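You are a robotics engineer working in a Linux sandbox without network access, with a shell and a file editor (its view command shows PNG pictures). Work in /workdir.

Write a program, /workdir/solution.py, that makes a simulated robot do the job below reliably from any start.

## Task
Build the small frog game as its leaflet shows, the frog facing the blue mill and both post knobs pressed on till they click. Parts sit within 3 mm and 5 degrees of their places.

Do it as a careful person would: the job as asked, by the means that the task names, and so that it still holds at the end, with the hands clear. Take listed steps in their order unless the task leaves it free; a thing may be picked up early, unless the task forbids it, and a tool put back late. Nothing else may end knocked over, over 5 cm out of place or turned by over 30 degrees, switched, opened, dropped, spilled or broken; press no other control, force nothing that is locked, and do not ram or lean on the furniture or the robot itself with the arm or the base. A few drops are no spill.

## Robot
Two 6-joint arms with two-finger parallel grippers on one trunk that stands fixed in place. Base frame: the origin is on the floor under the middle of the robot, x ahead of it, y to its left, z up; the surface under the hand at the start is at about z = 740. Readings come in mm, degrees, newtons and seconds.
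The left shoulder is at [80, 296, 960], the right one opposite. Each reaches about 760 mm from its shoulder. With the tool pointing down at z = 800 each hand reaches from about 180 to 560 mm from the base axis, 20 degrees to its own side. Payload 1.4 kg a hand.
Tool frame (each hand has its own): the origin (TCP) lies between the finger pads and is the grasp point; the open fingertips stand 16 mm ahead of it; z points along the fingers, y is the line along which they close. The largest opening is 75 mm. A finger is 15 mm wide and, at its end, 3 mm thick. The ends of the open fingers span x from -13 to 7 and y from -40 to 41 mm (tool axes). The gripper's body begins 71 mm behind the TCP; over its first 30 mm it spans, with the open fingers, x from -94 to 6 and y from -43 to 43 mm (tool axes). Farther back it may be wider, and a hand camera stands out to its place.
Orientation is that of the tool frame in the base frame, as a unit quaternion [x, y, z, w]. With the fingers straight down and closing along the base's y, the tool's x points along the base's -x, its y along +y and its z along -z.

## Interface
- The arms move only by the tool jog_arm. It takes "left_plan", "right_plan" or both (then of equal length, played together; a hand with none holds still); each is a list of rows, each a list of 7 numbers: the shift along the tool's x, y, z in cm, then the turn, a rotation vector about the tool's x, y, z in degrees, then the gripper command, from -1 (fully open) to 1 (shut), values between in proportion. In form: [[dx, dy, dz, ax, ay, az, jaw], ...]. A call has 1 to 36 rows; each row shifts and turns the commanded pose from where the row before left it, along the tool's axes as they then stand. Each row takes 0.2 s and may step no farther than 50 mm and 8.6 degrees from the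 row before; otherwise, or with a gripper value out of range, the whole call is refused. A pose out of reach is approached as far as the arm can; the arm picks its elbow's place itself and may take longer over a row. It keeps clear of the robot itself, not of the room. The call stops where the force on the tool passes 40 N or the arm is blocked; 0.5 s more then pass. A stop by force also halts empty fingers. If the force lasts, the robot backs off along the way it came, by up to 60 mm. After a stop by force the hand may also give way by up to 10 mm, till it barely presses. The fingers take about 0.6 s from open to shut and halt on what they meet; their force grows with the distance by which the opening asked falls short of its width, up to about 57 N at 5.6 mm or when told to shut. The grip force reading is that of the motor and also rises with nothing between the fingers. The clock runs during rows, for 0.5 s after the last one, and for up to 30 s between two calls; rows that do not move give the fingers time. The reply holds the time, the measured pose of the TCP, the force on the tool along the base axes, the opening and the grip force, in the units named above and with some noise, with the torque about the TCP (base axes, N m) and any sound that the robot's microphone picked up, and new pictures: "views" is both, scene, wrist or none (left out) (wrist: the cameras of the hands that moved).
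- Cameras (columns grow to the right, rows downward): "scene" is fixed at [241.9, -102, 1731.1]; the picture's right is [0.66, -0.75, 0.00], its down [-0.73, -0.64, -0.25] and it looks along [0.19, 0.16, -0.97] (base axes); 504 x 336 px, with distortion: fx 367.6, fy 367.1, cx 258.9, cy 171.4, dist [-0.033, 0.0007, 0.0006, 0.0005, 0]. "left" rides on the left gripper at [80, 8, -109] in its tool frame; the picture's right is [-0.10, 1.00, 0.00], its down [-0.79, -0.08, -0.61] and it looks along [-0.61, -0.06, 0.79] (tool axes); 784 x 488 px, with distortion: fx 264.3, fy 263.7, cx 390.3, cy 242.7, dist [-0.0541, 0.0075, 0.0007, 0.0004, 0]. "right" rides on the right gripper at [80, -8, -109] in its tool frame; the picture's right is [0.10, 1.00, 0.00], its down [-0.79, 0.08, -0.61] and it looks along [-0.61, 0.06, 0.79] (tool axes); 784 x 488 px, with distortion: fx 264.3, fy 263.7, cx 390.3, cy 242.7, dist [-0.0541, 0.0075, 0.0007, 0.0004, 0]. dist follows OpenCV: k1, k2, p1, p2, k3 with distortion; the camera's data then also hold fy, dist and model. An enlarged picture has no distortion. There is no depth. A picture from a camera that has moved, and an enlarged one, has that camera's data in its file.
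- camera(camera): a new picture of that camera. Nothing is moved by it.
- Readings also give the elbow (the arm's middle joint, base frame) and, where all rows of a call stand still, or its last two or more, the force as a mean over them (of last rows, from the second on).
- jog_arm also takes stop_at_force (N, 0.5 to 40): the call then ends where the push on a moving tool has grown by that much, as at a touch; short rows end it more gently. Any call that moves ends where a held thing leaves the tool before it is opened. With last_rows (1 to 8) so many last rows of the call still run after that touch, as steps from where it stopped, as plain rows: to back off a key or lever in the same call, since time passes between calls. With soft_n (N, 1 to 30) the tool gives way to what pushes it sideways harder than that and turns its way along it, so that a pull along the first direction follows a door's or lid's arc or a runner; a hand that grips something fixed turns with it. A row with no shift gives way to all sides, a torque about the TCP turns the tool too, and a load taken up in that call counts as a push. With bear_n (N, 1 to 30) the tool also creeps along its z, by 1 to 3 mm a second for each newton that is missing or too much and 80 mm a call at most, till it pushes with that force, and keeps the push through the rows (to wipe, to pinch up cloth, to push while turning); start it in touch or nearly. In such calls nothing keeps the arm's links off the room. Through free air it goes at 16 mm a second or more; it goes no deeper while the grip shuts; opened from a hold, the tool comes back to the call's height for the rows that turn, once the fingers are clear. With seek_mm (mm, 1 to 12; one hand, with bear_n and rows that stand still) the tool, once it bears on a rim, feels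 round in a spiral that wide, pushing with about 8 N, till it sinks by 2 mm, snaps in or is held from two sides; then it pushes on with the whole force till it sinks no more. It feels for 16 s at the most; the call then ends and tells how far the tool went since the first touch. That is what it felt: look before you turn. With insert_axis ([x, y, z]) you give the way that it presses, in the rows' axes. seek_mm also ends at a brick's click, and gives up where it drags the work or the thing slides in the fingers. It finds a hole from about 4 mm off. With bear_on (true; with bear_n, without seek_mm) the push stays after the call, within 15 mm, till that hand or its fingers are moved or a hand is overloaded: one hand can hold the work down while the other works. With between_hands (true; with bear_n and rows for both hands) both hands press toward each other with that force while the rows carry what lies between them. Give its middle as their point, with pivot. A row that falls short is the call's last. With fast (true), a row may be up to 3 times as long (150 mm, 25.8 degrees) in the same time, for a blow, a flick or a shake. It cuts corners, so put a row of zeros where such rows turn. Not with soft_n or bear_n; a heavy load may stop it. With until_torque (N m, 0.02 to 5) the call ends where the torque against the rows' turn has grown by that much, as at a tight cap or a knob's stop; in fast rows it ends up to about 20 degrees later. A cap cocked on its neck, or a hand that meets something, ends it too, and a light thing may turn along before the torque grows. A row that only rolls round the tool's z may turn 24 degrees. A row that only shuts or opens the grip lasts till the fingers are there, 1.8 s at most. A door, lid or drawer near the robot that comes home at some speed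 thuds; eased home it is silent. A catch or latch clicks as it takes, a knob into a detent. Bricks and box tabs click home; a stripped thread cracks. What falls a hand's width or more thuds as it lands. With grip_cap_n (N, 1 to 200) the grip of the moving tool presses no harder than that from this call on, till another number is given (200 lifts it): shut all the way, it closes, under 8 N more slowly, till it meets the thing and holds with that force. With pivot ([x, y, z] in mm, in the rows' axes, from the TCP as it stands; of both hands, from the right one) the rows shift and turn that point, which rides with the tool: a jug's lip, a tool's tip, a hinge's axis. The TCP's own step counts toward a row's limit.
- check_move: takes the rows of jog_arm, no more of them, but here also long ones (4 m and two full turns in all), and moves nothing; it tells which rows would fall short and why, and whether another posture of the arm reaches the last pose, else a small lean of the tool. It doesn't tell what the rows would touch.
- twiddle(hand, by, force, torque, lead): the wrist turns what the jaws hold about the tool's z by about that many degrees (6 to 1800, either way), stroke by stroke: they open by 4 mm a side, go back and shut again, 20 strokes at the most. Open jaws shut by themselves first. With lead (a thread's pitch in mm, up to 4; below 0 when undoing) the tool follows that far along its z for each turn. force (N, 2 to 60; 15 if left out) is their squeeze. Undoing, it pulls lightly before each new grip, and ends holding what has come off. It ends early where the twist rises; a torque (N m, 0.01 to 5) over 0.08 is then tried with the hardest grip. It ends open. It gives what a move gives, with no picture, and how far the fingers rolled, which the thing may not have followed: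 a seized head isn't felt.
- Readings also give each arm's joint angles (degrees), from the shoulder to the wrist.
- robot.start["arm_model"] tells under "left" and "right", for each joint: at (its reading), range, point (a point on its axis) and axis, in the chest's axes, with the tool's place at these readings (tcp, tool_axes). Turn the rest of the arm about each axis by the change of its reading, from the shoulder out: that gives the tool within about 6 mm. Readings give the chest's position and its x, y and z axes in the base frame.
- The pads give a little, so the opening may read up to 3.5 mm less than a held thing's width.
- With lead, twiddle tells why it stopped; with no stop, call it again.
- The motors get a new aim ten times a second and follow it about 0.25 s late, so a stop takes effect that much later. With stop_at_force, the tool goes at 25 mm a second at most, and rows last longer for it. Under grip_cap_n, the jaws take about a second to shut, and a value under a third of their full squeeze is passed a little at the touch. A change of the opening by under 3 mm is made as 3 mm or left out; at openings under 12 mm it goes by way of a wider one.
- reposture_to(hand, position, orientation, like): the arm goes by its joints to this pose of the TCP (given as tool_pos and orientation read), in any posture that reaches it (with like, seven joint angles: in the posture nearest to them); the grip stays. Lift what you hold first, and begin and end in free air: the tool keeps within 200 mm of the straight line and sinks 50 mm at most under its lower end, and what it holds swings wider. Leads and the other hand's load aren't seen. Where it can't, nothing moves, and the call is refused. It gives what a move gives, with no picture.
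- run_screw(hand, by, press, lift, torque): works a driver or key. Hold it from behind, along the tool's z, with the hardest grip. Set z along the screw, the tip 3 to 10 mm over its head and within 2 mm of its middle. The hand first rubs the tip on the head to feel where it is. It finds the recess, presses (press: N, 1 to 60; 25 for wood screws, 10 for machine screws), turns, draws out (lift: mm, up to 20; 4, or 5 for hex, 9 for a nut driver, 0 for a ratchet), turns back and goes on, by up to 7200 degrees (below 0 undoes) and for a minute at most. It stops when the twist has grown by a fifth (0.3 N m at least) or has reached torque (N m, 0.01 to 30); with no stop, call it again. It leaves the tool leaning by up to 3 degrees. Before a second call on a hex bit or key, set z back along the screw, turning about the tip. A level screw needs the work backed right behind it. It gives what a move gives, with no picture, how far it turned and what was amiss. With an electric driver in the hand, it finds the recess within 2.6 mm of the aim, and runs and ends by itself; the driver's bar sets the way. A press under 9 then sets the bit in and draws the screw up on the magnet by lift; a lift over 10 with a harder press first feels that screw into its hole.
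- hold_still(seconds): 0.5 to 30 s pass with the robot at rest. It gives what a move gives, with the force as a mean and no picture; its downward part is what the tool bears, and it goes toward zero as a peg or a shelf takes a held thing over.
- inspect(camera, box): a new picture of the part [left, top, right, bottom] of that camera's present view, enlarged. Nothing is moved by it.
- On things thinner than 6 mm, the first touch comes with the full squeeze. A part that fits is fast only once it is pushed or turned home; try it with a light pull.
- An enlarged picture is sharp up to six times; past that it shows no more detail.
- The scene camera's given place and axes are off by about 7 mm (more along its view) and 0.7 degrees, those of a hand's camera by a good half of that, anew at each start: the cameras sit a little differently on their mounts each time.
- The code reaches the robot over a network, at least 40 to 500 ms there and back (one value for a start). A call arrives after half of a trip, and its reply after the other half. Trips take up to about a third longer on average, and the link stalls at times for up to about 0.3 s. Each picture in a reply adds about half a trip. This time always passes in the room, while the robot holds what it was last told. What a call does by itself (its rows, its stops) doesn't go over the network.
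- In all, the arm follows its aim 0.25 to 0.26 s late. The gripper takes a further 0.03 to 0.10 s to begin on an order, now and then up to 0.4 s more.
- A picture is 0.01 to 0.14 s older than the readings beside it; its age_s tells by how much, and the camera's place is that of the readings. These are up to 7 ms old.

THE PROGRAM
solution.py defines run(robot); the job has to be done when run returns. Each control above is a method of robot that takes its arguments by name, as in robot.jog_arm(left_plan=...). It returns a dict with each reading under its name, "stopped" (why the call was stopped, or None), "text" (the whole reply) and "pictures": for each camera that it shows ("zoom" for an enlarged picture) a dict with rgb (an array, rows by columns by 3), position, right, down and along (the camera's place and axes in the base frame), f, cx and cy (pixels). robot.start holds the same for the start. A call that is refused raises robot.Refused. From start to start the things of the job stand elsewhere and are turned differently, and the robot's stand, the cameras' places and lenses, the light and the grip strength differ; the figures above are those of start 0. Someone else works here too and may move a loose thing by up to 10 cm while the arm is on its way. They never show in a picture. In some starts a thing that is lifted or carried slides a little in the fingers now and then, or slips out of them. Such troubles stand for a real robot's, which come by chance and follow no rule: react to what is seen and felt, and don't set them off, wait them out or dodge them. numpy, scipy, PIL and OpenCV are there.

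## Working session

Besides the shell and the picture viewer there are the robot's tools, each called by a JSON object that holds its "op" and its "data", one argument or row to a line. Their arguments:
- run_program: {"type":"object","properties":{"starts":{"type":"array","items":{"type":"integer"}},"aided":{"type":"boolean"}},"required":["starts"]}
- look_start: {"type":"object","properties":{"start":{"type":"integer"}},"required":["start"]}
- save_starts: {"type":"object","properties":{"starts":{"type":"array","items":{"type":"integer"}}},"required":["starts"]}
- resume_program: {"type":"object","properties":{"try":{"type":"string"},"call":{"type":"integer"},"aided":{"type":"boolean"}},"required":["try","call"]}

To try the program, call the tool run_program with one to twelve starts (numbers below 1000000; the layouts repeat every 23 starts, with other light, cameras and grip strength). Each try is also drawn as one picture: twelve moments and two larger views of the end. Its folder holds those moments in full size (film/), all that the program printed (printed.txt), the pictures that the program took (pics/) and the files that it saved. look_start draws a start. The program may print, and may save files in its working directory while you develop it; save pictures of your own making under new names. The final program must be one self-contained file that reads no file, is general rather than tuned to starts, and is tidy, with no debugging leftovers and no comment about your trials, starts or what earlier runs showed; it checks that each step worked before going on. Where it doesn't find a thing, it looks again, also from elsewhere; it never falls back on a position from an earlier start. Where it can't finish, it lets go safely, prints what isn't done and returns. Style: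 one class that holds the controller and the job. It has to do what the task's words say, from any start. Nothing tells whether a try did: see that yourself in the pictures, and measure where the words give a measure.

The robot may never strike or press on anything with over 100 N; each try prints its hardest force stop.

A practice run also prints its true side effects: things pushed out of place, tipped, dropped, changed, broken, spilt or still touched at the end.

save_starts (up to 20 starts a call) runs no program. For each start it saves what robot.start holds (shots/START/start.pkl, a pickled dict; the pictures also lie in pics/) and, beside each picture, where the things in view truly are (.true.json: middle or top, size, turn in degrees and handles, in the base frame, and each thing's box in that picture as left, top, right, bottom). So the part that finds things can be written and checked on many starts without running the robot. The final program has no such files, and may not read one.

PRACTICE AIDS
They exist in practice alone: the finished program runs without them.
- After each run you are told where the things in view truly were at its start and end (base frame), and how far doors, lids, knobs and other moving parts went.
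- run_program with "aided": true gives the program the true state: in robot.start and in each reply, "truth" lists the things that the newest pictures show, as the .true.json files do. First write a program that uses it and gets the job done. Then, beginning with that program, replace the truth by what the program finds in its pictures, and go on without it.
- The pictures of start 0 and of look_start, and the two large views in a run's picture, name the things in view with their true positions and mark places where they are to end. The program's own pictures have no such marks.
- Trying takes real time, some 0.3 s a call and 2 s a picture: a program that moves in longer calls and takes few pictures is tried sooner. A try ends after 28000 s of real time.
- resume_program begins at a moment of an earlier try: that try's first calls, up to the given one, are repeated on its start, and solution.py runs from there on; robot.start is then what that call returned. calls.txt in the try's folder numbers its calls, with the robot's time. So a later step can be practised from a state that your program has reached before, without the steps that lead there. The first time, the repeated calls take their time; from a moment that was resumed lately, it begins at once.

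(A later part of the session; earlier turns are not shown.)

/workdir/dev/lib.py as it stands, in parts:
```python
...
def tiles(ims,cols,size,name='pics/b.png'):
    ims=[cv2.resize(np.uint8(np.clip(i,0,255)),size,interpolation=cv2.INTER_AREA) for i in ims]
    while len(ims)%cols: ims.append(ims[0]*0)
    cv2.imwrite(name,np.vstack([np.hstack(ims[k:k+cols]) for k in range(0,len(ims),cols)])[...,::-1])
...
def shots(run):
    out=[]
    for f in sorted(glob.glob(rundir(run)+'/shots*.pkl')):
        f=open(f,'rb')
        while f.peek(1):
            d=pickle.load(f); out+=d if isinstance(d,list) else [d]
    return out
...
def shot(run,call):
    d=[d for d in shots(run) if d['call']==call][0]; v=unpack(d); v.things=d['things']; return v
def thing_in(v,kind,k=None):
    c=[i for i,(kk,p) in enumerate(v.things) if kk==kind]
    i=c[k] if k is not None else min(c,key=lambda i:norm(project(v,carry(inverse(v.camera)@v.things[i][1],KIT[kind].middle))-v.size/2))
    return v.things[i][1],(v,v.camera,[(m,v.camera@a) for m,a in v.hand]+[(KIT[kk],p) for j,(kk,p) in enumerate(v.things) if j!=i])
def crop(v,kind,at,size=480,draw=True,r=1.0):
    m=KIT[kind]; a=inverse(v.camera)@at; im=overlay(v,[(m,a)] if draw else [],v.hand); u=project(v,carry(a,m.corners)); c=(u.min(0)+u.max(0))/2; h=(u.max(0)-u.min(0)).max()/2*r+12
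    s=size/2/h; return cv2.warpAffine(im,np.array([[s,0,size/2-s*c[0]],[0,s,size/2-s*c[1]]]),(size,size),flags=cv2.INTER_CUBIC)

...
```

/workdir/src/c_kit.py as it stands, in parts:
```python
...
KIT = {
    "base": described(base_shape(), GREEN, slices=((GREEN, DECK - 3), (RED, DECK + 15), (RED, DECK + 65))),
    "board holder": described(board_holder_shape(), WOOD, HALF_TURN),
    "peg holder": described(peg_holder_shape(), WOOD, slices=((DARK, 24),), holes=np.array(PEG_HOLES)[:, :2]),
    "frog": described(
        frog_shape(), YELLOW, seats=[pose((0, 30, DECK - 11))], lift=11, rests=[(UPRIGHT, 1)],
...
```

```bash
cd /workdir && for s in 54 61 63 66; do echo "##### $s"; grep -n -B7 "^Setback" runs/039_start$s/notes.txt | cut -c1-170 | grep -v "confirm\|^--" ; done; sed -n '/^def best_fit/,/^def [a-t]/p;/^def unless_beaten/,/^$/p' src/*.py | head -30
```

```text
##### 54
20-spot sun 0.23 [317. 511. 746.]
21-spot sun 0.13 [408. 475. 757.]
22-== call 152 t=415 cpu=224 PICK frog right w56 d12 sq1 c4.3 tilt 32 from (632 -312 740 y-177 t0) to 0
26-gripped frog 55.6 53.3 2.9
27:Setback: the frog was not between the fingers as it should be
46-hover frog [-0.1  1.7 15.1  0.   0.2  0.1] 1.69
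47-entered [-1.1  1.6  2.   0.1 -0.1  0.3] [1.0, -0.1, -0.1]
48-lowered [-1.1  1.8 -2.   0.1 -0.2  0.4] [-1.7, -0.1, 0.6]
49-sits frog True 0.39 550 [-0.2  0.1 -1.1  0.2 -0.6 -0.6]
50-== call 220 t=572 cpu=280 PICK mill right w31 d4 sq0 c8.6 tilt 33 from (650 -222 740 y153 t0) to (348 164 740 y-125 t0)
53:Setback: the mill is not where it was
105-  wiggle 4 [-0.1  0.9  6.4  0.1 -0.3  0.3] [-2.1, -1.0, 2.7] False
106-  wiggle 7 [-0.2  0.4  5.5  0.2 -0.3  0.8] [-3.5, -3.3, 3.9] False
107-lowered [ 0.2  1.8  6.1  0.1 -0.   1.1] [-5.4, -2.7, 3.8]
108-  wiggle 4 [0.3 1.8 5.5 0.6 0.1 0.6] [-5.3, -2.6, 4.4] False
109-  wiggle 6 [ 0.5  1.8  5.5  0.6 -0.   0.5] [-3.4, -2.6, 6.0] False
110-  wiggle 8 [ 0.7  1.7  5.4  0.7 -0.1  0.4] [-1.8, -0.2, 5.9] False
111-  wiggle 8 [0.9 0.9 5.4 0.3 0.  0.4] [-3.1, -1.0, 5.1] False
112:Setback: the bridge does not go into its place
278-  press 9 [-1.8 -0.3 -4.1  0.3  0.5  0.1] [-5.2, 4.1, 7.7] True
279-sits knob True 0.42 367 [-0.  -0.1 -0.3 -0.2 -0.6 -0.1]
280-== call 631 t=1354 cpu=497 PICK sun left w40 d12 sq1 c7.0 tilt 17 from (308 536 751 y21 t97) to 0
284-gripped sun 40.0 0.0 1.0
285:Setback: the sun was not between the fingers as it should be
##### 61
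91-  in hand 0.44 574 [-0.6 -0.   0.9  0.1  0.1 -0.3]
92-hover mill [ 0.4  2.2 18.3  0.3  0.2  0.2] 2.31
93-entered [ 1.   0.4 12.6  0.8  0.6 -1.1] [-0.1, -1.5, 7.3]
94-  wiggle 4 [ 0.9  0.7 12.8  0.9  0.5 -0.8] [0.4, -3.1, 7.0] False
95-  wiggle 7 [ 0.8  1.3 12.7  0.8  0.8 -0.6] [2.7, -3.4, 9.4] False
96-  wiggle 10 [ 0.5  2.4 12.   1.3  0.5 -0.7] [3.6, -3.5, 11.1] False
97-  wiggle 13 [ 0.2  2.8 12.1  1.4  0.1 -0.3] [3.6, -2.7, 10.0] False
98:Setback: the mill does not go into its place
##### 63
116-entered [-0.1  0.3 80.9  0.  -0.1  0.1] [4.3, -3.1, 0.3]
117-lowered [-0.2  0.5  0.5  0.1 -0.1 -0. ] [0.1, -0.7, 1.5]
118-sits back board True 0.96 300 [-1.1 -0.2 -0.   0.4 -0.2  0. ]
119-== call 292 t=603 cpu=258 PICK rail right w24 d12 sq1 c2.5 tilt 16 from (307 -52 740 y-84 t0) to 0
122-gripped rail 24.0 23.1 4.2
123:Setback: the rail has slipped out of the fingers
##### 66
226-gripped sun 40.0 38.6 5.7
227-  slid? 0.41 0.41 [-0.9 -5.7 -1.   0.9 -0.9 -0.1]
228-  in hand 0.41 353 [-0.4 -5.4 -1.2  0.9 -0.8 -0.2]
229-  -- put, call 497
230-  better 0.28 0.39
231-  slid? 0.39 0.41 [-5.7  0.5  5.3  0.2 -9.4  0.7]
232-  in hand 0.39 336 [-2.6  0.6  5.1 -0.2 -9.1  0.2]
233:Setback: the right arm does not reach
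234-   (call 500)
235-  -- put, call 500
236-  slid? 0.4 0.39 [ 0.5 -0.1 -1.3  0.1 -0.2  0.6]
237-  in hand 0.4 356 [ 2.1 -0.5 -5.2  0.2  9.5 -0.1]
238-down 0.5 0.9 [-0.3, 0.2, 1.6]
239-down -2.0 0.8 [0.7, -0.3, 1.3]
241:Setback: the sun is not where it was
def best_fit(model, starts, *how):
    """The fit, from one of the starts, that matches the most edges."""
    return max((fit(model, start, *how) for start in starts), key=lambda result: result.score)


def unless_beaten(result, by, model, starts, *how):
def unless_beaten(result, by, model, starts, *how):
    """The result, or else a fit from one of the starts that is so many times as good."""
    """The result, or else a fit from one of the starts that is so many times as good."""
    best = max([result] + [fit(model, start, *how) for start in starts], key=lambda other: other.score * other.share)
    best = max([result] + [fit(model, start, *how) for start in starts], key=lambda other: other.score * other.share)
    return best if best.score * best.share > by * result.score * result.share else result
    return best if best.score * best.share > by * result.score * result.share else result
# ---------------------------------------------------------------- arms
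# ---------------------------------------------------------------- arms


HANDS = ("left", "right")
SHOULDER = {"left": np.array([60.0, 300.0, 960.0]), "right": np.array([60.0, -300.0, 960.0])}
UPPER, FORE, WRIST, BEND = 264.0, 252.3, 74.0, 13.77
LINKS = np.array([(20, 0, 0), (0, 0, UPPER), (0, 0, FORE), (0, 0, WRIST), (0, 0, 0), (44, 0, 166.3)], float)
AXES = np.array([Z, Y, Y, Y, X, Z])
LOWEST = np.array([-140, -60, 4, BEND - 88, -88, -118])
HIGHEST = np.array([140, 118, 140, BEND + 88, 88, 118])
PLAY = np.array([0.15, 0.04, 0, 0, 0.05, 0.03])       # degrees by which a link trails its motor
GIVE = np.array([0, 0.05, 0.1, 0.3, 0.8, 0.3])        # degrees for each N m
SOFT = np.repeat((0.72, 5.7), 3)                      # degrees by which a motor yields to each N m
WEIGHTS = ((1, (0, 0, 150), 11.8), (2, (0, 0, 140), 8.8), (3, (0, 0, 50), 3.9), (5, (10, 0, 50), 9.8))     # link, where, N
MOST_SLIP = 8.0     # degrees of a joint that an error of the arm's footing can amount to
TRUNK = np.array([(167, 411, 849), (30, 288, 1022)])        # the outer corners of the robot's two blocks
```

```bash
cd /workdir && awk '/PICK mill/,/sits mill/' runs/039_start61/notes.txt | cut -c1-120 | grep -v "confirm\|wiggle [47]" ; sed -n '68,125p' runs/039_start54/notes.txt | grep -v "confirm\|wiggle" | cut -c1-130
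```

```text
== call 129 t=337 cpu=155 PICK mill right w31 d4 sq0 c8.3 tilt 42 from (611 -200 740 y-130 t0) to (456 -396 740 y-164 t0
gripped mill 31.4 23.2 1.5
  better 0.13 0.17
  slid? 0.17 0.23 [ 0.8 -1.3  2.3  2.5  0.5 -1.3]
  in hand 0.17 546 [ 4.1 -0.6 -2.6  1.6  0.5 -0.8]
  -- put, call 144
  better 0.2 0.25
  slid? 0.25 0.27 [-5.  -2.2  4.5  1.5  5.5 -4.3]
  in hand 0.25 535 [-3.  -1.   4.3  1.7  1.7 -1.6]
  better 0.27 0.33
  slid? 0.33 0.35 [-6.3 -0.5  7.8 -0.7  2.1 -0.6]
  in hand 0.33 505 [-3.9 -0.7  3.8 -1.1  2.5 -0.7]
hover mill [-4.6  4.3 14.8 -2.4  0.8  1.6] 7.12
  slid? 0.36 0.37 [-2.9  0.4  5.1  0.1  0.2 -0.3]
  in hand 0.36 531 [ 0.7  0.1 -0.7 -0.4  0.9 -0.5]
hover mill [-0.7 -2.2 15.1 -1.2  0.5  0.6] 2.52
entered [-1.1  0.  13.5  0.4  0.8 -0.9] [-0.5, -2.4, 7.3]
  wiggle 10 [-0.6  4.4  3.2  1.   0.2 -0.4] [3.0, -1.2, 5.5] False
lowered [-0.9  5.4  3.9  1.3  0.5 -0.5] [2.3, 0.0, 5.0]
  wiggle 6 [-0.6  3.5  3.8  1.7  0.6  0.2] [1.7, -0.8, 5.6] False
  wiggle 8 [ 0.2  2.   3.4  1.   0.6 -0.2] [0.5, 0.0, 5.7] False
  wiggle 8 [ 0.2  1.8  3.2  0.9  0.6 -0.1] [1.4, -0.5, 6.1] False
  better 0.16 0.42
  slid? 0.42 0.47 [-1.9 -0.6  0.8  0.5  2.6 -6. ]
  in hand 0.42 558 [-3.9  0.3  4.7  1.4  2.5 -4.9]
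hover mill [ 5.3  9.5 18.  -0.9 -5.7  3.1] 11.89
  slid? 0.43 0.47 [ 0.8  0.1 -1.5 -0.8 -0.1 -1. ]
  in hand 0.43 562 [-0.5  0.   0.8  0.   0.  -0.3]
hover mill [-1.8 -0.1 14.   0.1  0.1  0.2] 1.9
entered [-0.8  1.6 12.7  1.1  1.1 -0.8] [-0.5, -1.1, 6.1]
  wiggle 10 [-0.5  1.3 12.3  1.3  0.6 -0.4] [4.8, -2.0, 9.0] False
  wiggle 13 [-0.1  1.3 12.5  1.3  0.8 -0.5] [3.5, -2.6, 10.2] False
  slid? 0.43 0.51 [ 7.8 -0.6 -3.   1.  16.9  0.5]
  in hand 0.43 570 [ 0.5 -0.  -0.8 -0.   0.2 -0.2]
hover mill [-2.2  0.3 15.7  0.   1.   0.3] 2.35
entered [-0.5  0.5 12.9  0.4  0.2 -0.2] [0.5, -2.1, 7.2]
  wiggle 10 [-0.9  3.3 12.7  1.3  1.1 -0.7] [4.9, -1.9, 8.2] False
  wiggle 13 [-1.2  3.4 12.5  1.5  0.7 -0.2] [4.4, -1.7, 9.1] False
  slid? 0.44 0.48 [ 9.  -0.7 -5.6  0.8 16.5 -0.4]
  in hand 0.44 574 [-0.6 -0.   0.9  0.1  0.1 -0.3]
hover mill [ 0.4  2.2 18.3  0.3  0.2  0.2] 2.31
entered [ 1.   0.4 12.6  0.8  0.6 -1.1] [-0.1, -1.5, 7.3]
  wiggle 10 [ 0.5  2.4 12.   1.3  0.5 -0.7] [3.6, -3.5, 11.1] False
  wiggle 13 [ 0.2  2.8 12.1  1.4  0.1 -0.3] [3.6, -2.7, 10.0] False
Setback: the mill does not go into its place
   (call 205)
  -- put, call 206
  better 0.43 0.51
  in hand 0.51 540 [-0.   0.2 -0.1 -0.6 -0.3 -0.9]
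  slid? 0.46 0.79 [ 6.2  1.5 -2.1 -4.2 13.1 -3.1]
  in hand 0.79 514 [ 4.8  1.5 -0.2 -4.2 13.1 -3.1]
hover mill [ -4.5  -4.6  12.4 -10.7   0.3   9.3] 9.98
  in hand 0.71 430 [-0.  -0.   0.1 -0.  -0.   0. ]
hover mill [-0.3  0.8 16.2  0.8  0.5 -0.3] 0.93
entered [-0.3  1.2 15.2  1.4  0.7 -0.7] [1.6, -5.5, 10.1]
  wiggle 10 [-0.7  2.7 14.5  1.2 -0.   0.2] [3.0, -5.8, 9.7] False
  wiggle 13 [ 3.7  5.2  8.5  1.4 -1.2  0.9] [1.9, -1.5, 5.8] False
  in hand 0.69 400 [-0.2 -0.  -0.3  0.1  0.1 -0.4]
hover mill [-3.7  6.8 11.6  1.1 -0.6  1.6] 8.28
  in hand 0.7 285 [ 0.  -0.  -0.1 -0.1 -0.2 -0.1]
hover mill [-0.7 -1.  15.5 -0.2  0.3  0.3] 1.31
entered [-0.3  0.9 15.   1.6  1.5 -1.1] [-3.1, -4.0, 9.7]
  wiggle 10 [-0.2  3.3 14.9  1.9  0.5 -0.2] [1.3, -5.3, 11.1] False
  wiggle 13 [ 4.9  6.3  8.6  1.2 -2.2  1.2] [1.9, -1.5, 7.8] False
  in hand 0.71 340 [-0.3  0.1 -0.   0.3 -0.  -0.3]
hover mill [ 4.7  4.  13.8  1.3 -1.4  0.6] 6.38
  in hand 0.79 425 [ 0.1 -0.   0.  -0.   0.  -0. ]
hover mill [-0.7 -6.2 14.8 -0.8  1.2 -0.9] 6.42
  in hand 0.74 428 [-0.  -0.  -0.   0.  -0.1 -0. ]
hover mill [-0.4  1.8 16.2 -0.  -0.5  0.6] 1.99
entered [-0.2  0.5 15.1  1.7  1.2 -1.2] [-3.4, -3.9, 11.0]
  wiggle 10 [-1.1  5.8  0.1  0.3 -2.3  2.3] [3.7, -1.9, 5.5] False
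lowered [-1.2  7.6  0.5  1.6 -1.4  1.5] [-1.2, -0.9, 6.9]
sits mill True 0.48 314 [ -1.   -0.1  -1.4   0.1 -74.4   3.4]
lowered [-0.7  0.6 -1.2  0.2  0.1 -0. ] [0.5, 0.1, 3.1]
sits mill True 0.86 514 [  0.2  -0.1  -0.8  -5.5 -75.    0.1]
== call 266 t=679 cpu=318 PICK bridge right w12 d4 sq1 c0.0 tilt 0 from (455 -325 740 y2 t0) to 0
gripped bridge 12.0 11.2 1.3
  in hand 0.71 291 [-2.2  0.9 -1.1  1.4 -0.5  0.4]
  -- put, call 278
  better 0.44 0.55
  in hand 0.55 391 [  1.    0.8  -0.4  -2.8 -14.2  -2.5]
  in hand 0.57 391 [ 0.   0.   0.3  0.  -0.  -0. ]
hover bridge [ 3.   2.2 18.7  0.8 -0.  -0.1] 3.74
  in hand 0.56 391 [-0.1  0.  -0.   0.  -0.3 -0. ]
hover bridge [ 0.3 -0.4 16.2  0.3 -0.  -0.1] 0.61
entered [ 1.2 -0.8 13.9 -0.3 -0.5 -0. ] [-1.2, -2.4, 4.9]
  in hand 0.55 391 [ 0.   0.   0.  -0.   0.3  0.1]
hover bridge [ 0.5 -0.9 19.4 -0.6  0.4 -0.4] 1.16
entered [ 2.4  0.6 13.5  0.1 -0.4 -0.1] [0.8, 1.3, 4.8]
  in hand 0.55 391 [ 0.  -0.  -0.1 -0.1 -0.2  0. ]
hover bridge [ 0.9 -0.5 21.5 -0.   0.  -0.3] 1.15
entered [ 0.9 -1.5 13.6 -0.8 -0.6  0.3] [2.2, 2.7, 5.8]
  in hand 0.54 391 [-0.1  0.   0.1 -0.  -0.1  0. ]
hover bridge [ 1.2 -3.  16.3 -0.4  0.3 -0.2] 3.24
entered [-0.2  1.4  7.5 -0.   0.   0.1] [-1.7, -1.1, 3.1]
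lowered [ 0.2  1.8  6.1  0.1 -0.   1.1] [-5.4, -2.7, 3.8]
Setback: the bridge does not go into its place
   (call 329)
  -- put, call 330
  slid? 0.38 0.4 [ 3.2 -0.2 -0.4  1.   9.3 -0.7]
  in hand 0.38 410 [ 1.4  0.  -0.6  0.2  2.9 -0.4]
  slid? 0.41 0.39 [ 0.3 -0.1 -0.   0.3  1.4 -0.2]
  in hand 0.41 404 [-2.1  0.1  1.6  0.2 -1.  -0.1]
hover bridge [-0.6 -3.7 16.8 -1.2  0.2  0. ] 3.78
  slid? 0.4 0.39 [ 2.2 -0.1  0.6  0.5  6.2 -0.1]
  in hand 0.4 404 [ 0.2 -0.  -0.6  0.  -0.5  0.1]
hover bridge [-0.3 -0.4 16.6 -0.7 -0.2 -0.4] 0.65
entered [-0.5  1.5 12.5  0.8  0.1 -0.2] [-2.5, -1.5, 7.4]
```

```bash
cd /workdir && sed -n 283,300p src/g_robot.py; sed -n '/^def tied/,/^$/p' src/*.py; sed -n '/^def fit/,/^def best_fit/p' src/d_vision.py; cat dev/ed.py; sed -n '/^def bare_table/,$p' src/f_find.py
```

```text
        middle = np.clip(project(wide, inside), half, wide.size - half)
        box = [int(value) for value in (*(middle - half), *(middle + half))]
        return self.view_of(arm, self.robot.inspect(camera=arm.name, box=box)["pictures"]["zoom"])

    def sight(self, view, *but):
        """The view, its camera's pose and all that may hide something in it."""
        others = [(model, view.camera @ at) for model, at in view.hand]
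        return view, view.camera, others + view.other_hand + [(thing.model, thing.pose) for thing in self.others(*but)]

    def calibrate_mount(self, arm):
        """Finds the camera's place on the hand from the open fingers' outline."""
        self.see(arm)
        model = shape(fingers(arm.gap, FINGER[:3]))
        sights = [(self.zoom(arm, carry(self.tool(arm), (0, 0, -10)), 48), arm.mount, [])]
        starts = [pose((x, y, x * 0.7)) for x in (-7, 0, 7) for y in (-7, 0, 7)]
        rough = max((fit(model, start, sights, 10, (10, 0.4), 500) for start in starts), key=lambda result: result.share)
        if rough.share > 0.25:
            arm.mount = inverse(fit(model, pose(rough.pose[:3, 3]), sights, 3, (8, 0.4), 900).pose) @ arm.mount
def tied(view, seen, at):
    """The view, with its camera moved so that what it shows at the pose seen comes to lie at the other pose."""
    return Record(**{**vars(view), "camera": at @ inverse(seen) @ view.camera, "wobble": 0.4})

def fit(model, start, sights, slack, doubt=(30.0, 20.0), count=500, by_last=False):
    """Refines the model's pose on the edges in the sights, each (view, camera's pose, other models and poses).

    slack is how far (mm) the start may be off; doubt is how firmly it is kept (mm and degrees, or a
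    6 x 6 information matrix). The model may be a little too stout or slim, and each of several cameras a little
    out of place; by_last takes the last one's place for exact. The result tells how well the outline matched.
    """
    size = 7 + 3 * len(sights)
    exact = [(by_last or len(sights) == 1) and norm(camera[:3, 3] - sights[-1][1][:3, 3]) < 0.5 for _, camera, _ in sights]
    prior = np.diag(np.r_[np.ones(6), ROUGH, np.repeat(np.where(exact, 1e-3, [view.wobble for view, _, _ in sights]), 3)] ** -2.0)
    prior[:6, :6] = np.diag(np.repeat(doubt, 3) ** -2.0) if np.ndim(doubt) == 1 else doubt
    middle = pose(model.middle)
    at, swell, nudges = start @ middle, 0.0, np.zeros((len(sights), 3))
    finest = min(norm(at[:3, 3] - camera[:3, 3]) / view.focal[0] for view, camera, _ in sights)
    rounds = [slack * 0.45 ** k for k in range(8) if slack * 0.45 ** k > 3 * finest] + [3 * finest]
    for reach in rounds:
        found = []
        for k, (view, camera, others) in enumerate(sights):
            back = inverse(camera)
            here = back @ pose(nudges[k]) @ at
            line = visible_outline(view, model, here @ inverse(middle), [(m, back @ p) for m, p in others],
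                                   count if reach == rounds[-1] else count // 2)
            if len(line.points) > 3:
                scale = view.focal[0] / norm(here[:3, 3])
                edges = find_edges(view, line, max(3.0, reach * scale), 0.4 - 0.35 * ramp(reach, 1.0, 3.0))
                found.append((k, view, back, carry(inverse(here), line.points), edges, scale, line.kind > 0))
        if not found:
            return Record(pose=start, score=0.0, share=0.0, points=0)
        for narrow in (0.6, 0.45, 0.3, 0.22):
            information, pull, matched, total = np.zeros((size, size)), np.zeros(size), 0.0, 0
            for k, view, back, points, edges, scale, contour in found:
                here, spread = back @ pose(nudges[k]) @ at, max(3.0, reach * scale) * narrow
                misses, weights, slopes = match_edges(view, carry(here, points), edges, here[:3, 3], swell * scale * contour, spread)
                slopes = (slopes.reshape(-1, 2, 3) @ back[:3, :3]).reshape(-1, 6)
                slopes = np.c_[slopes, scale * contour, np.kron(np.eye(len(sights))[k], slopes[:, :3])]
                trust = weights / (spread ** 2 + (ROUGH * scale) ** 2) * min(0.5, 40 / len(points))
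                information += slopes.T @ (slopes * trust[:, None])
                pull += slopes.T @ (misses * trust)
                matched += np.minimum(2.5 * weights, 1)[contour].sum()
                total += contour.sum()
            step = np.linalg.solve(information + prior, pull + prior @ np.r_[offset(at, start @ middle), -swell, -nudges.ravel()])
            at, swell, nudges = moved(at, step[:6]), swell + step[6], nudges + step[7:].reshape(-1, 3)
    return Record(pose=at @ inverse(middle), score=matched, share=matched / max(total, 1), points=total)


def best_fit(model, starts, *how):
def sub(f,a,b,n=1):
    f='/workdir/src/'+[x for x in sorted(__import__('os').listdir('/workdir/src')) if x.startswith(f)][0]
    s=open(f).read(); assert a in s,(f,a); open(f,'w').write(s.replace(a,b) if n==0 else s.replace(a,b,n))
def redef(f,name,text):
    """replace the def/method of that name"""
    import re
    f='/workdir/src/'+[x for x in sorted(__import__('os').listdir('/workdir/src')) if x.startswith(f)][0]
    s=open(f).read(); m=re.search(r'^( *)def %s\('%name,s,re.M); ind=m.group(1)
    e=re.search(r'\n\n+(?=%s\S|\S)'%ind,s[m.start():]); end=m.start()+e.start() if e else len(s.rstrip('\n'))
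    open(f,'w').write(s[:m.start()]+text.strip('\n')+s[end:] if text else s[:m.start()]+s[end:].lstrip('\n'))
def bare_table(views, things):
    """A mask, over the table's grid, of the wood that shows between the things and on which nothing unknown stands."""
    grid = table_grid(4.0)
    covers = [(thing.model, thing.pose) for thing in things]
    maps = (ramp(colour_map(view, WOOD), 0, 0.3) for view in views)
    wood, seen = votes(views, maps, [uncovered(view, covers) for view in views], grid)
    feet = np.vstack([carry(thing.pose, thing.model.corners) for thing in things])
    inside = ((grid[..., :2] > feet[:, :2].min(0)) & (grid[..., :2] < feet[:, :2].max(0))).all(-1)
    return inside & (ndimage.median_filter(np.where(seen < 0.5, 1, wood), 5) > 0.3)
```

```bash
cd /workdir && export OMP_NUM_THREADS=1 && sed -n '125,160p' runs/039_start54/notes.txt | grep -v "confirm\|wiggle" | cut -c1-130; cat dev/t59.py; python3 dev/t59.py 039_start54 bridge 278 283
```

```text
  slid? 0.39 0.33 [ 2.1 -0.1  0.1  0.2  3.5 -0.1]
  in hand 0.39 405 [ 0.1 -0.   0.2 -0.   0.6  0. ]
hover bridge [-3.2  1.3 16.9  0.8  0.4 -0. ] 3.45
entered [ 1.2 -1.   7.1  0.  -0.6  0.4] [-1.7, -2.3, 4.2]
lowered [ 1.2 -0.9  6.5  1.  -0.1  0.2] [-0.5, -2.9, 6.6]
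sits bridge True 0.77 418 [-0.2 -0.2 -0.8 -1.1  0.1 -0.9]
== call 367 t=856 cpu=345 PICK bridge right w12 d4 sq1 c1.3 tilt 24 from (590 -241 740 y-111 t0) to 1
gripped bridge 12.0 11.2 2.3
  in hand 0.59 359 [ 0.1 -0.5  0.1 -0.1 -0.1 -0.7]
  -- put, call 381
  in hand 0.65 264 [ 0.5 -0.4 -0.7  0.9  0.1  1.4]
  in hand 0.66 264 [-0.3  0.4  0.3  0.  -0.1 -1.5]
hover bridge [-3.4 -2.2 17.1 -0.3 -0.3  1.1] 4.48
  in hand 0.71 250 [-0.  -0.  -0.   0.  -0.  -0.1]
hover bridge [ 1.   0.2 15.6 -0.  -0.3  0.2] 1.12
entered [ 0.   0.7  8.   0.4 -0.  -0.1] [-0.5, -0.1, 2.0]
lowered [-0.5  0.8 -0.4  0.3  0.   0. ] [-4.1, -2.3, -0.1]
sits bridge True 0.76 327 [ 0.   0.1 -0.2 -0.2 -0.  -0.7]
== call 404 t=912 cpu=361 PICK side board left w8 d4 sq1 c0.2 tilt 16 from (508 135 750 y7 t1) to 1
exec(open('dev/lib.py').read())
run=sys.argv[1]; kind=sys.argv[2]; S=shots(run); ims=[]; m=KIT[kind]
for i,d in enumerate(S):
    if d['held']==kind and not S[i-1]['held'] and int(sys.argv[3])<d['call']<int(sys.argv[4]):
        v0=shot(run,S[i-1]['call']); a0,_=thing_in(v0,kind)
        v=shot(run,d['call']); at,s=thing_in(v,kind); tool=v.camera@v.hand[0][1]
        axes=block_diag(tool[:3,:3],tool[:3,:3]); doubt=axes@np.diag(np.array([2.5,1.2,2.5,2.5,4,2.5])**-2)@axes.T
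        r=fit(m,at,[s],3,doubt,900,True); print(d['call'],round(r.share,2),r.points,offset(inverse(tool)@at@pose(m.middle),inverse(tool)@r.pose@pose(m.middle)))
        ims+=[crop(v0,kind,a0,260,r=1.15),crop(v,kind,at,260,r=1.15),crop(v,kind,r.pose,260,r=1.15)]
tiles(ims,6,(260,260))Traceback (most recent call last):
  File "/workdir/dev/t59.py", line 10, in <module>
    tiles(ims,6,(260,260))
    ~~~~~^^^^^^^^^^^^^^^^^
  File "<string>", line 16, in tiles
    return _nx.concatenate(arrs, 0, dtype=dtype, casting=casting)
           ~~~~~~~~~~~~~~~^^^^^^^^^^^^^^^^^^^^^^^^^^^^^^^^^^^^^^^
ValueError: need at least one array to concatenate
```

View /workdir/pics/b.png

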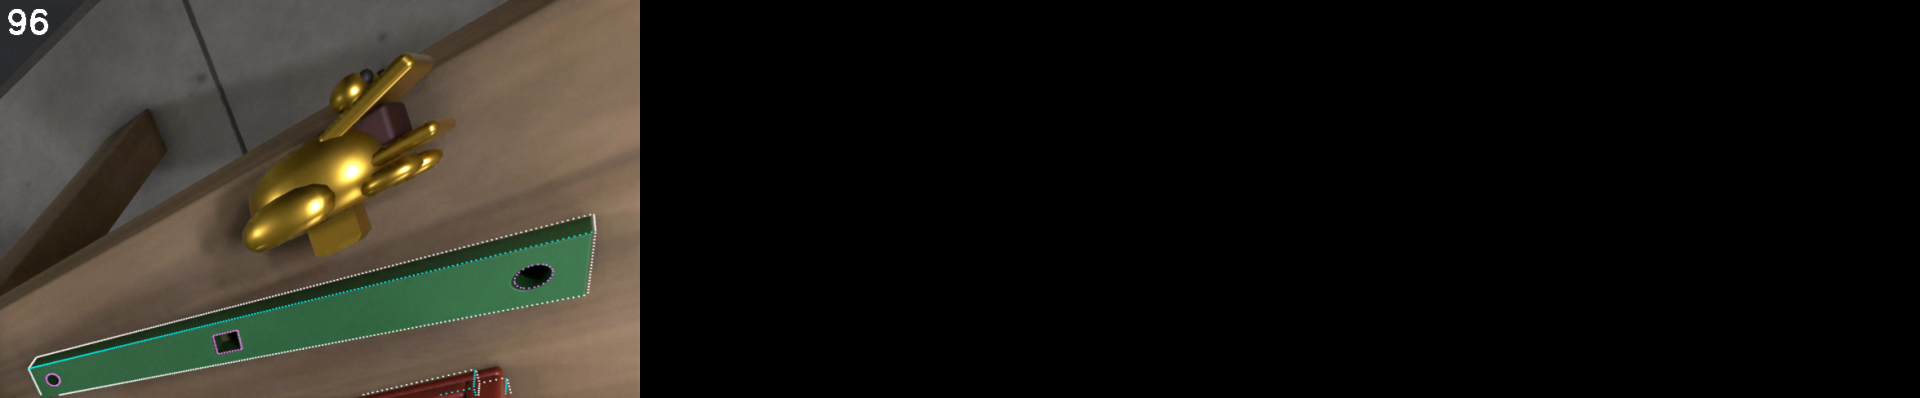

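```bash
cd /workdir && export OMP_NUM_THREADS=1 && cat > dev/t66.py <<'E'
# usage: t66.py RUN KIND FROM TO [every]: crops of the held part with the pose believed when the picture was taken
exec(open('dev/lib.py').read())
run,kind=sys.argv[1:3]; ims=[]
C=[d['call'] for d in shots(run) if d['held']==kind and int(sys.argv[3])<=d['call']<=int(sys.argv[4]) and (d['dist'] is None or KIT[kind].radius>50)]
for c in C[::int((sys.argv+[1])[5])][:12]:
    v=shot(run,c); at,_=thing_in(v,kind); im=crop(v,kind,at,320,r=1.15); cv2.putText(im,str(c),(4,22),0,0.8,(255,255,255),2); ims.append(im)
tiles(ims,6,(320,320))
E
python3 dev/t66.py 039_start54 bridge 270 360
```

```text
(no output)
```

View /workdir/pics/b.png

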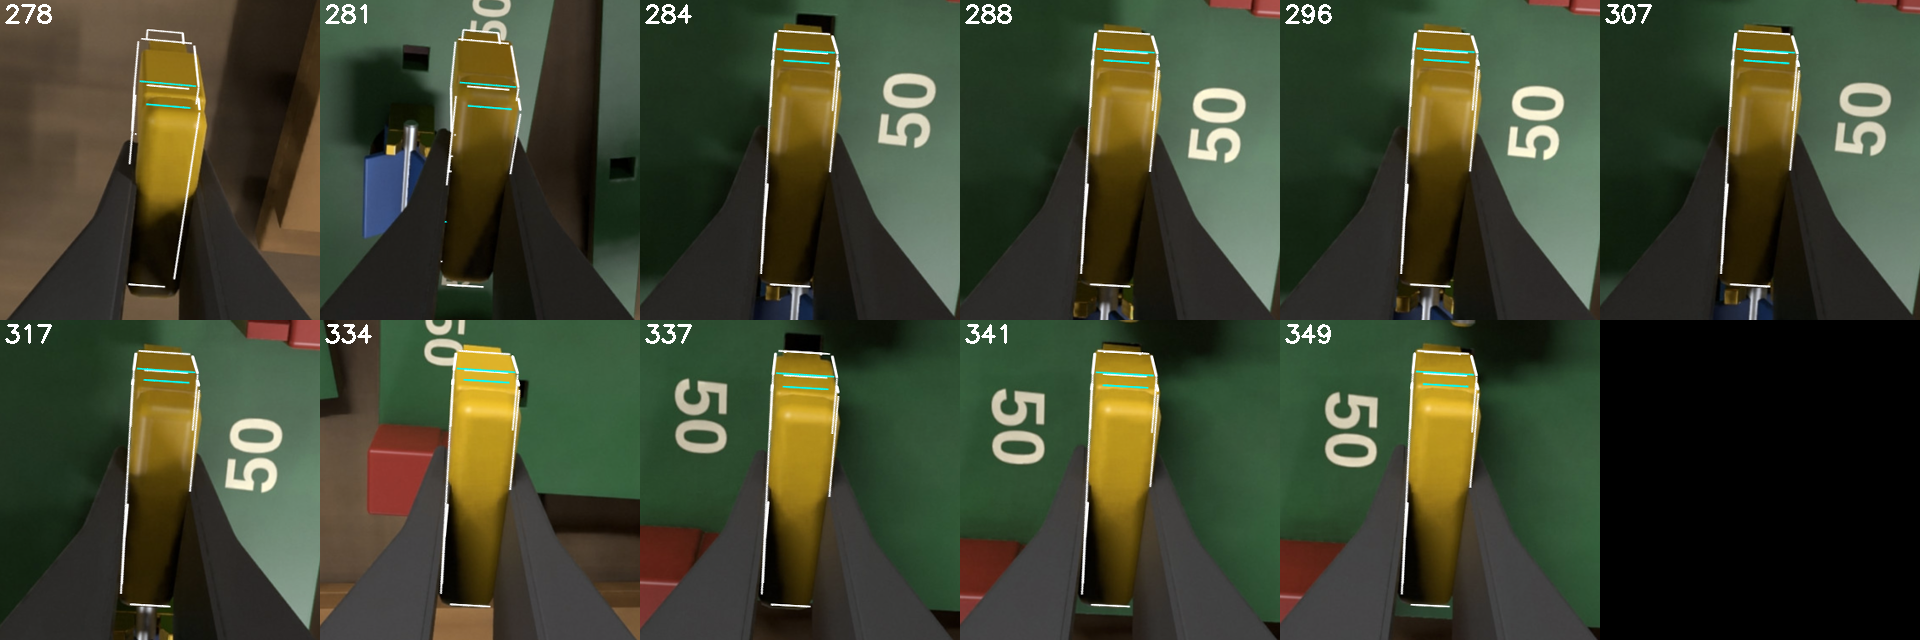

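```bash
cd /workdir && for d in runs/03[789]_*; do awk -v d=$d '/PICK/{k=$7" "$8" "$9" "$10" "$11} /better/{printf "%s %s: %s>%s | ", substr(d,6), k,$2,$3} /slid\?/{if ($3>$2+0.15) printf "%s %s: SLID %s>%s | ", substr(d,6),k,$2,$3}' $d/notes.txt; done | sed 's/_start/./g; s/ right / /g; s/ left / /g' | fold -w 220
```

```text
037.0 bridge w12 d4 sq1: SLID 0.39>0.56 | 037.18 frog w38 d9 sq1: SLID 0.22>0.46 | 037.18 bridge w12 d12 sq1: SLID 0.24>0.46 | 037.18 bridge w12 d4 sq1: SLID 0.36>0.54 | 037.2 knob w23 d12 sq1: SLID 0.3>0.49 | 037.21 bri
dge w12 d4 sq1: SLID 0.49>0.78 | 037.6 mill w25 d4 sq1: SLID 0.22>0.74 | 037.6 sun w16 d4 sq0: SLID 0.23>0.46 | 038.0 knob w22 d9 sq1: 0.4>0.47 | 038.14 mill w31 d12 sq0: 0.15>0.31 | 038.14 side board w8 d9: SLID 0.43>0.
6 | 038.18 bridge w46 d12 sq1: 0.5>0.62 | 038.2 frog w38 d4 sq1: 0.32>0.37 | 038.21 bridge w12 d4 sq1: 0.51>0.64 | 038.21 bridge w12 d4 sq1: 0.67>0.74 | 038.3 side board w8 d4: SLID 0.36>0.53 | 038.6 bridge w12 d4 sq1: 0
.53>0.64 | 039.54 bridge w12 d4 sq1: 0.44>0.55 | 039.54 knob w22 d9 sq1: 0.16>0.19 | 039.54 sun w10 d12 sq1: 0.1>0.35 | 039.57 mill w37 d9 sq0: 0.09>0.15 | 039.57 mill w37 d9 sq0: 0.02>0.09 | 039.61 mill w31 d4 sq0: 0.13
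>0.17 | 039.61 mill w31 d4 sq0: 0.2>0.25 | 039.61 mill w31 d4 sq0: 0.27>0.33 | 039.61 mill w31 d4 sq0: 0.16>0.42 | 039.61 mill w31 d4 sq0: 0.43>0.51 | 039.61 mill w31 d4 sq0: SLID 0.46>0.79 | 039.61 knob w22 d9 sq1: 0.28
>0.61 | 039.62 bridge w64 d12 sq0: 0.09>0.16 | 039.62 bridge w64 d12 sq0: 0.19>0.22 | 039.66 knob w22 d9 sq1: 0.34>0.42 | 039.66 sun w40 d9 sq1: 0.28>0.39 | 039.66 sun w10 d12 sq1: 0.68>0.77 | 039.68 bridge w46 d12 sq1: 
SLID 0.41>0.72 | 039.68 bridge w46 d12 sq1: SLID 0.39>0.78 | 039.68 bridge w46 d12 sq1: 0.57>0.69 | 039.68 knob w28 d12 sq0: 0.18>0.21 | 039.68 side board w8 d9: SLID 0.33>0.56 | 039.68 side board w8 d9: SLID 0.4>0.57 | 
039.68 side board w8 d9: SLID 0.26>0.49 | 039.68 side board w8 d9: SLID 0.2>0.46 | 
```

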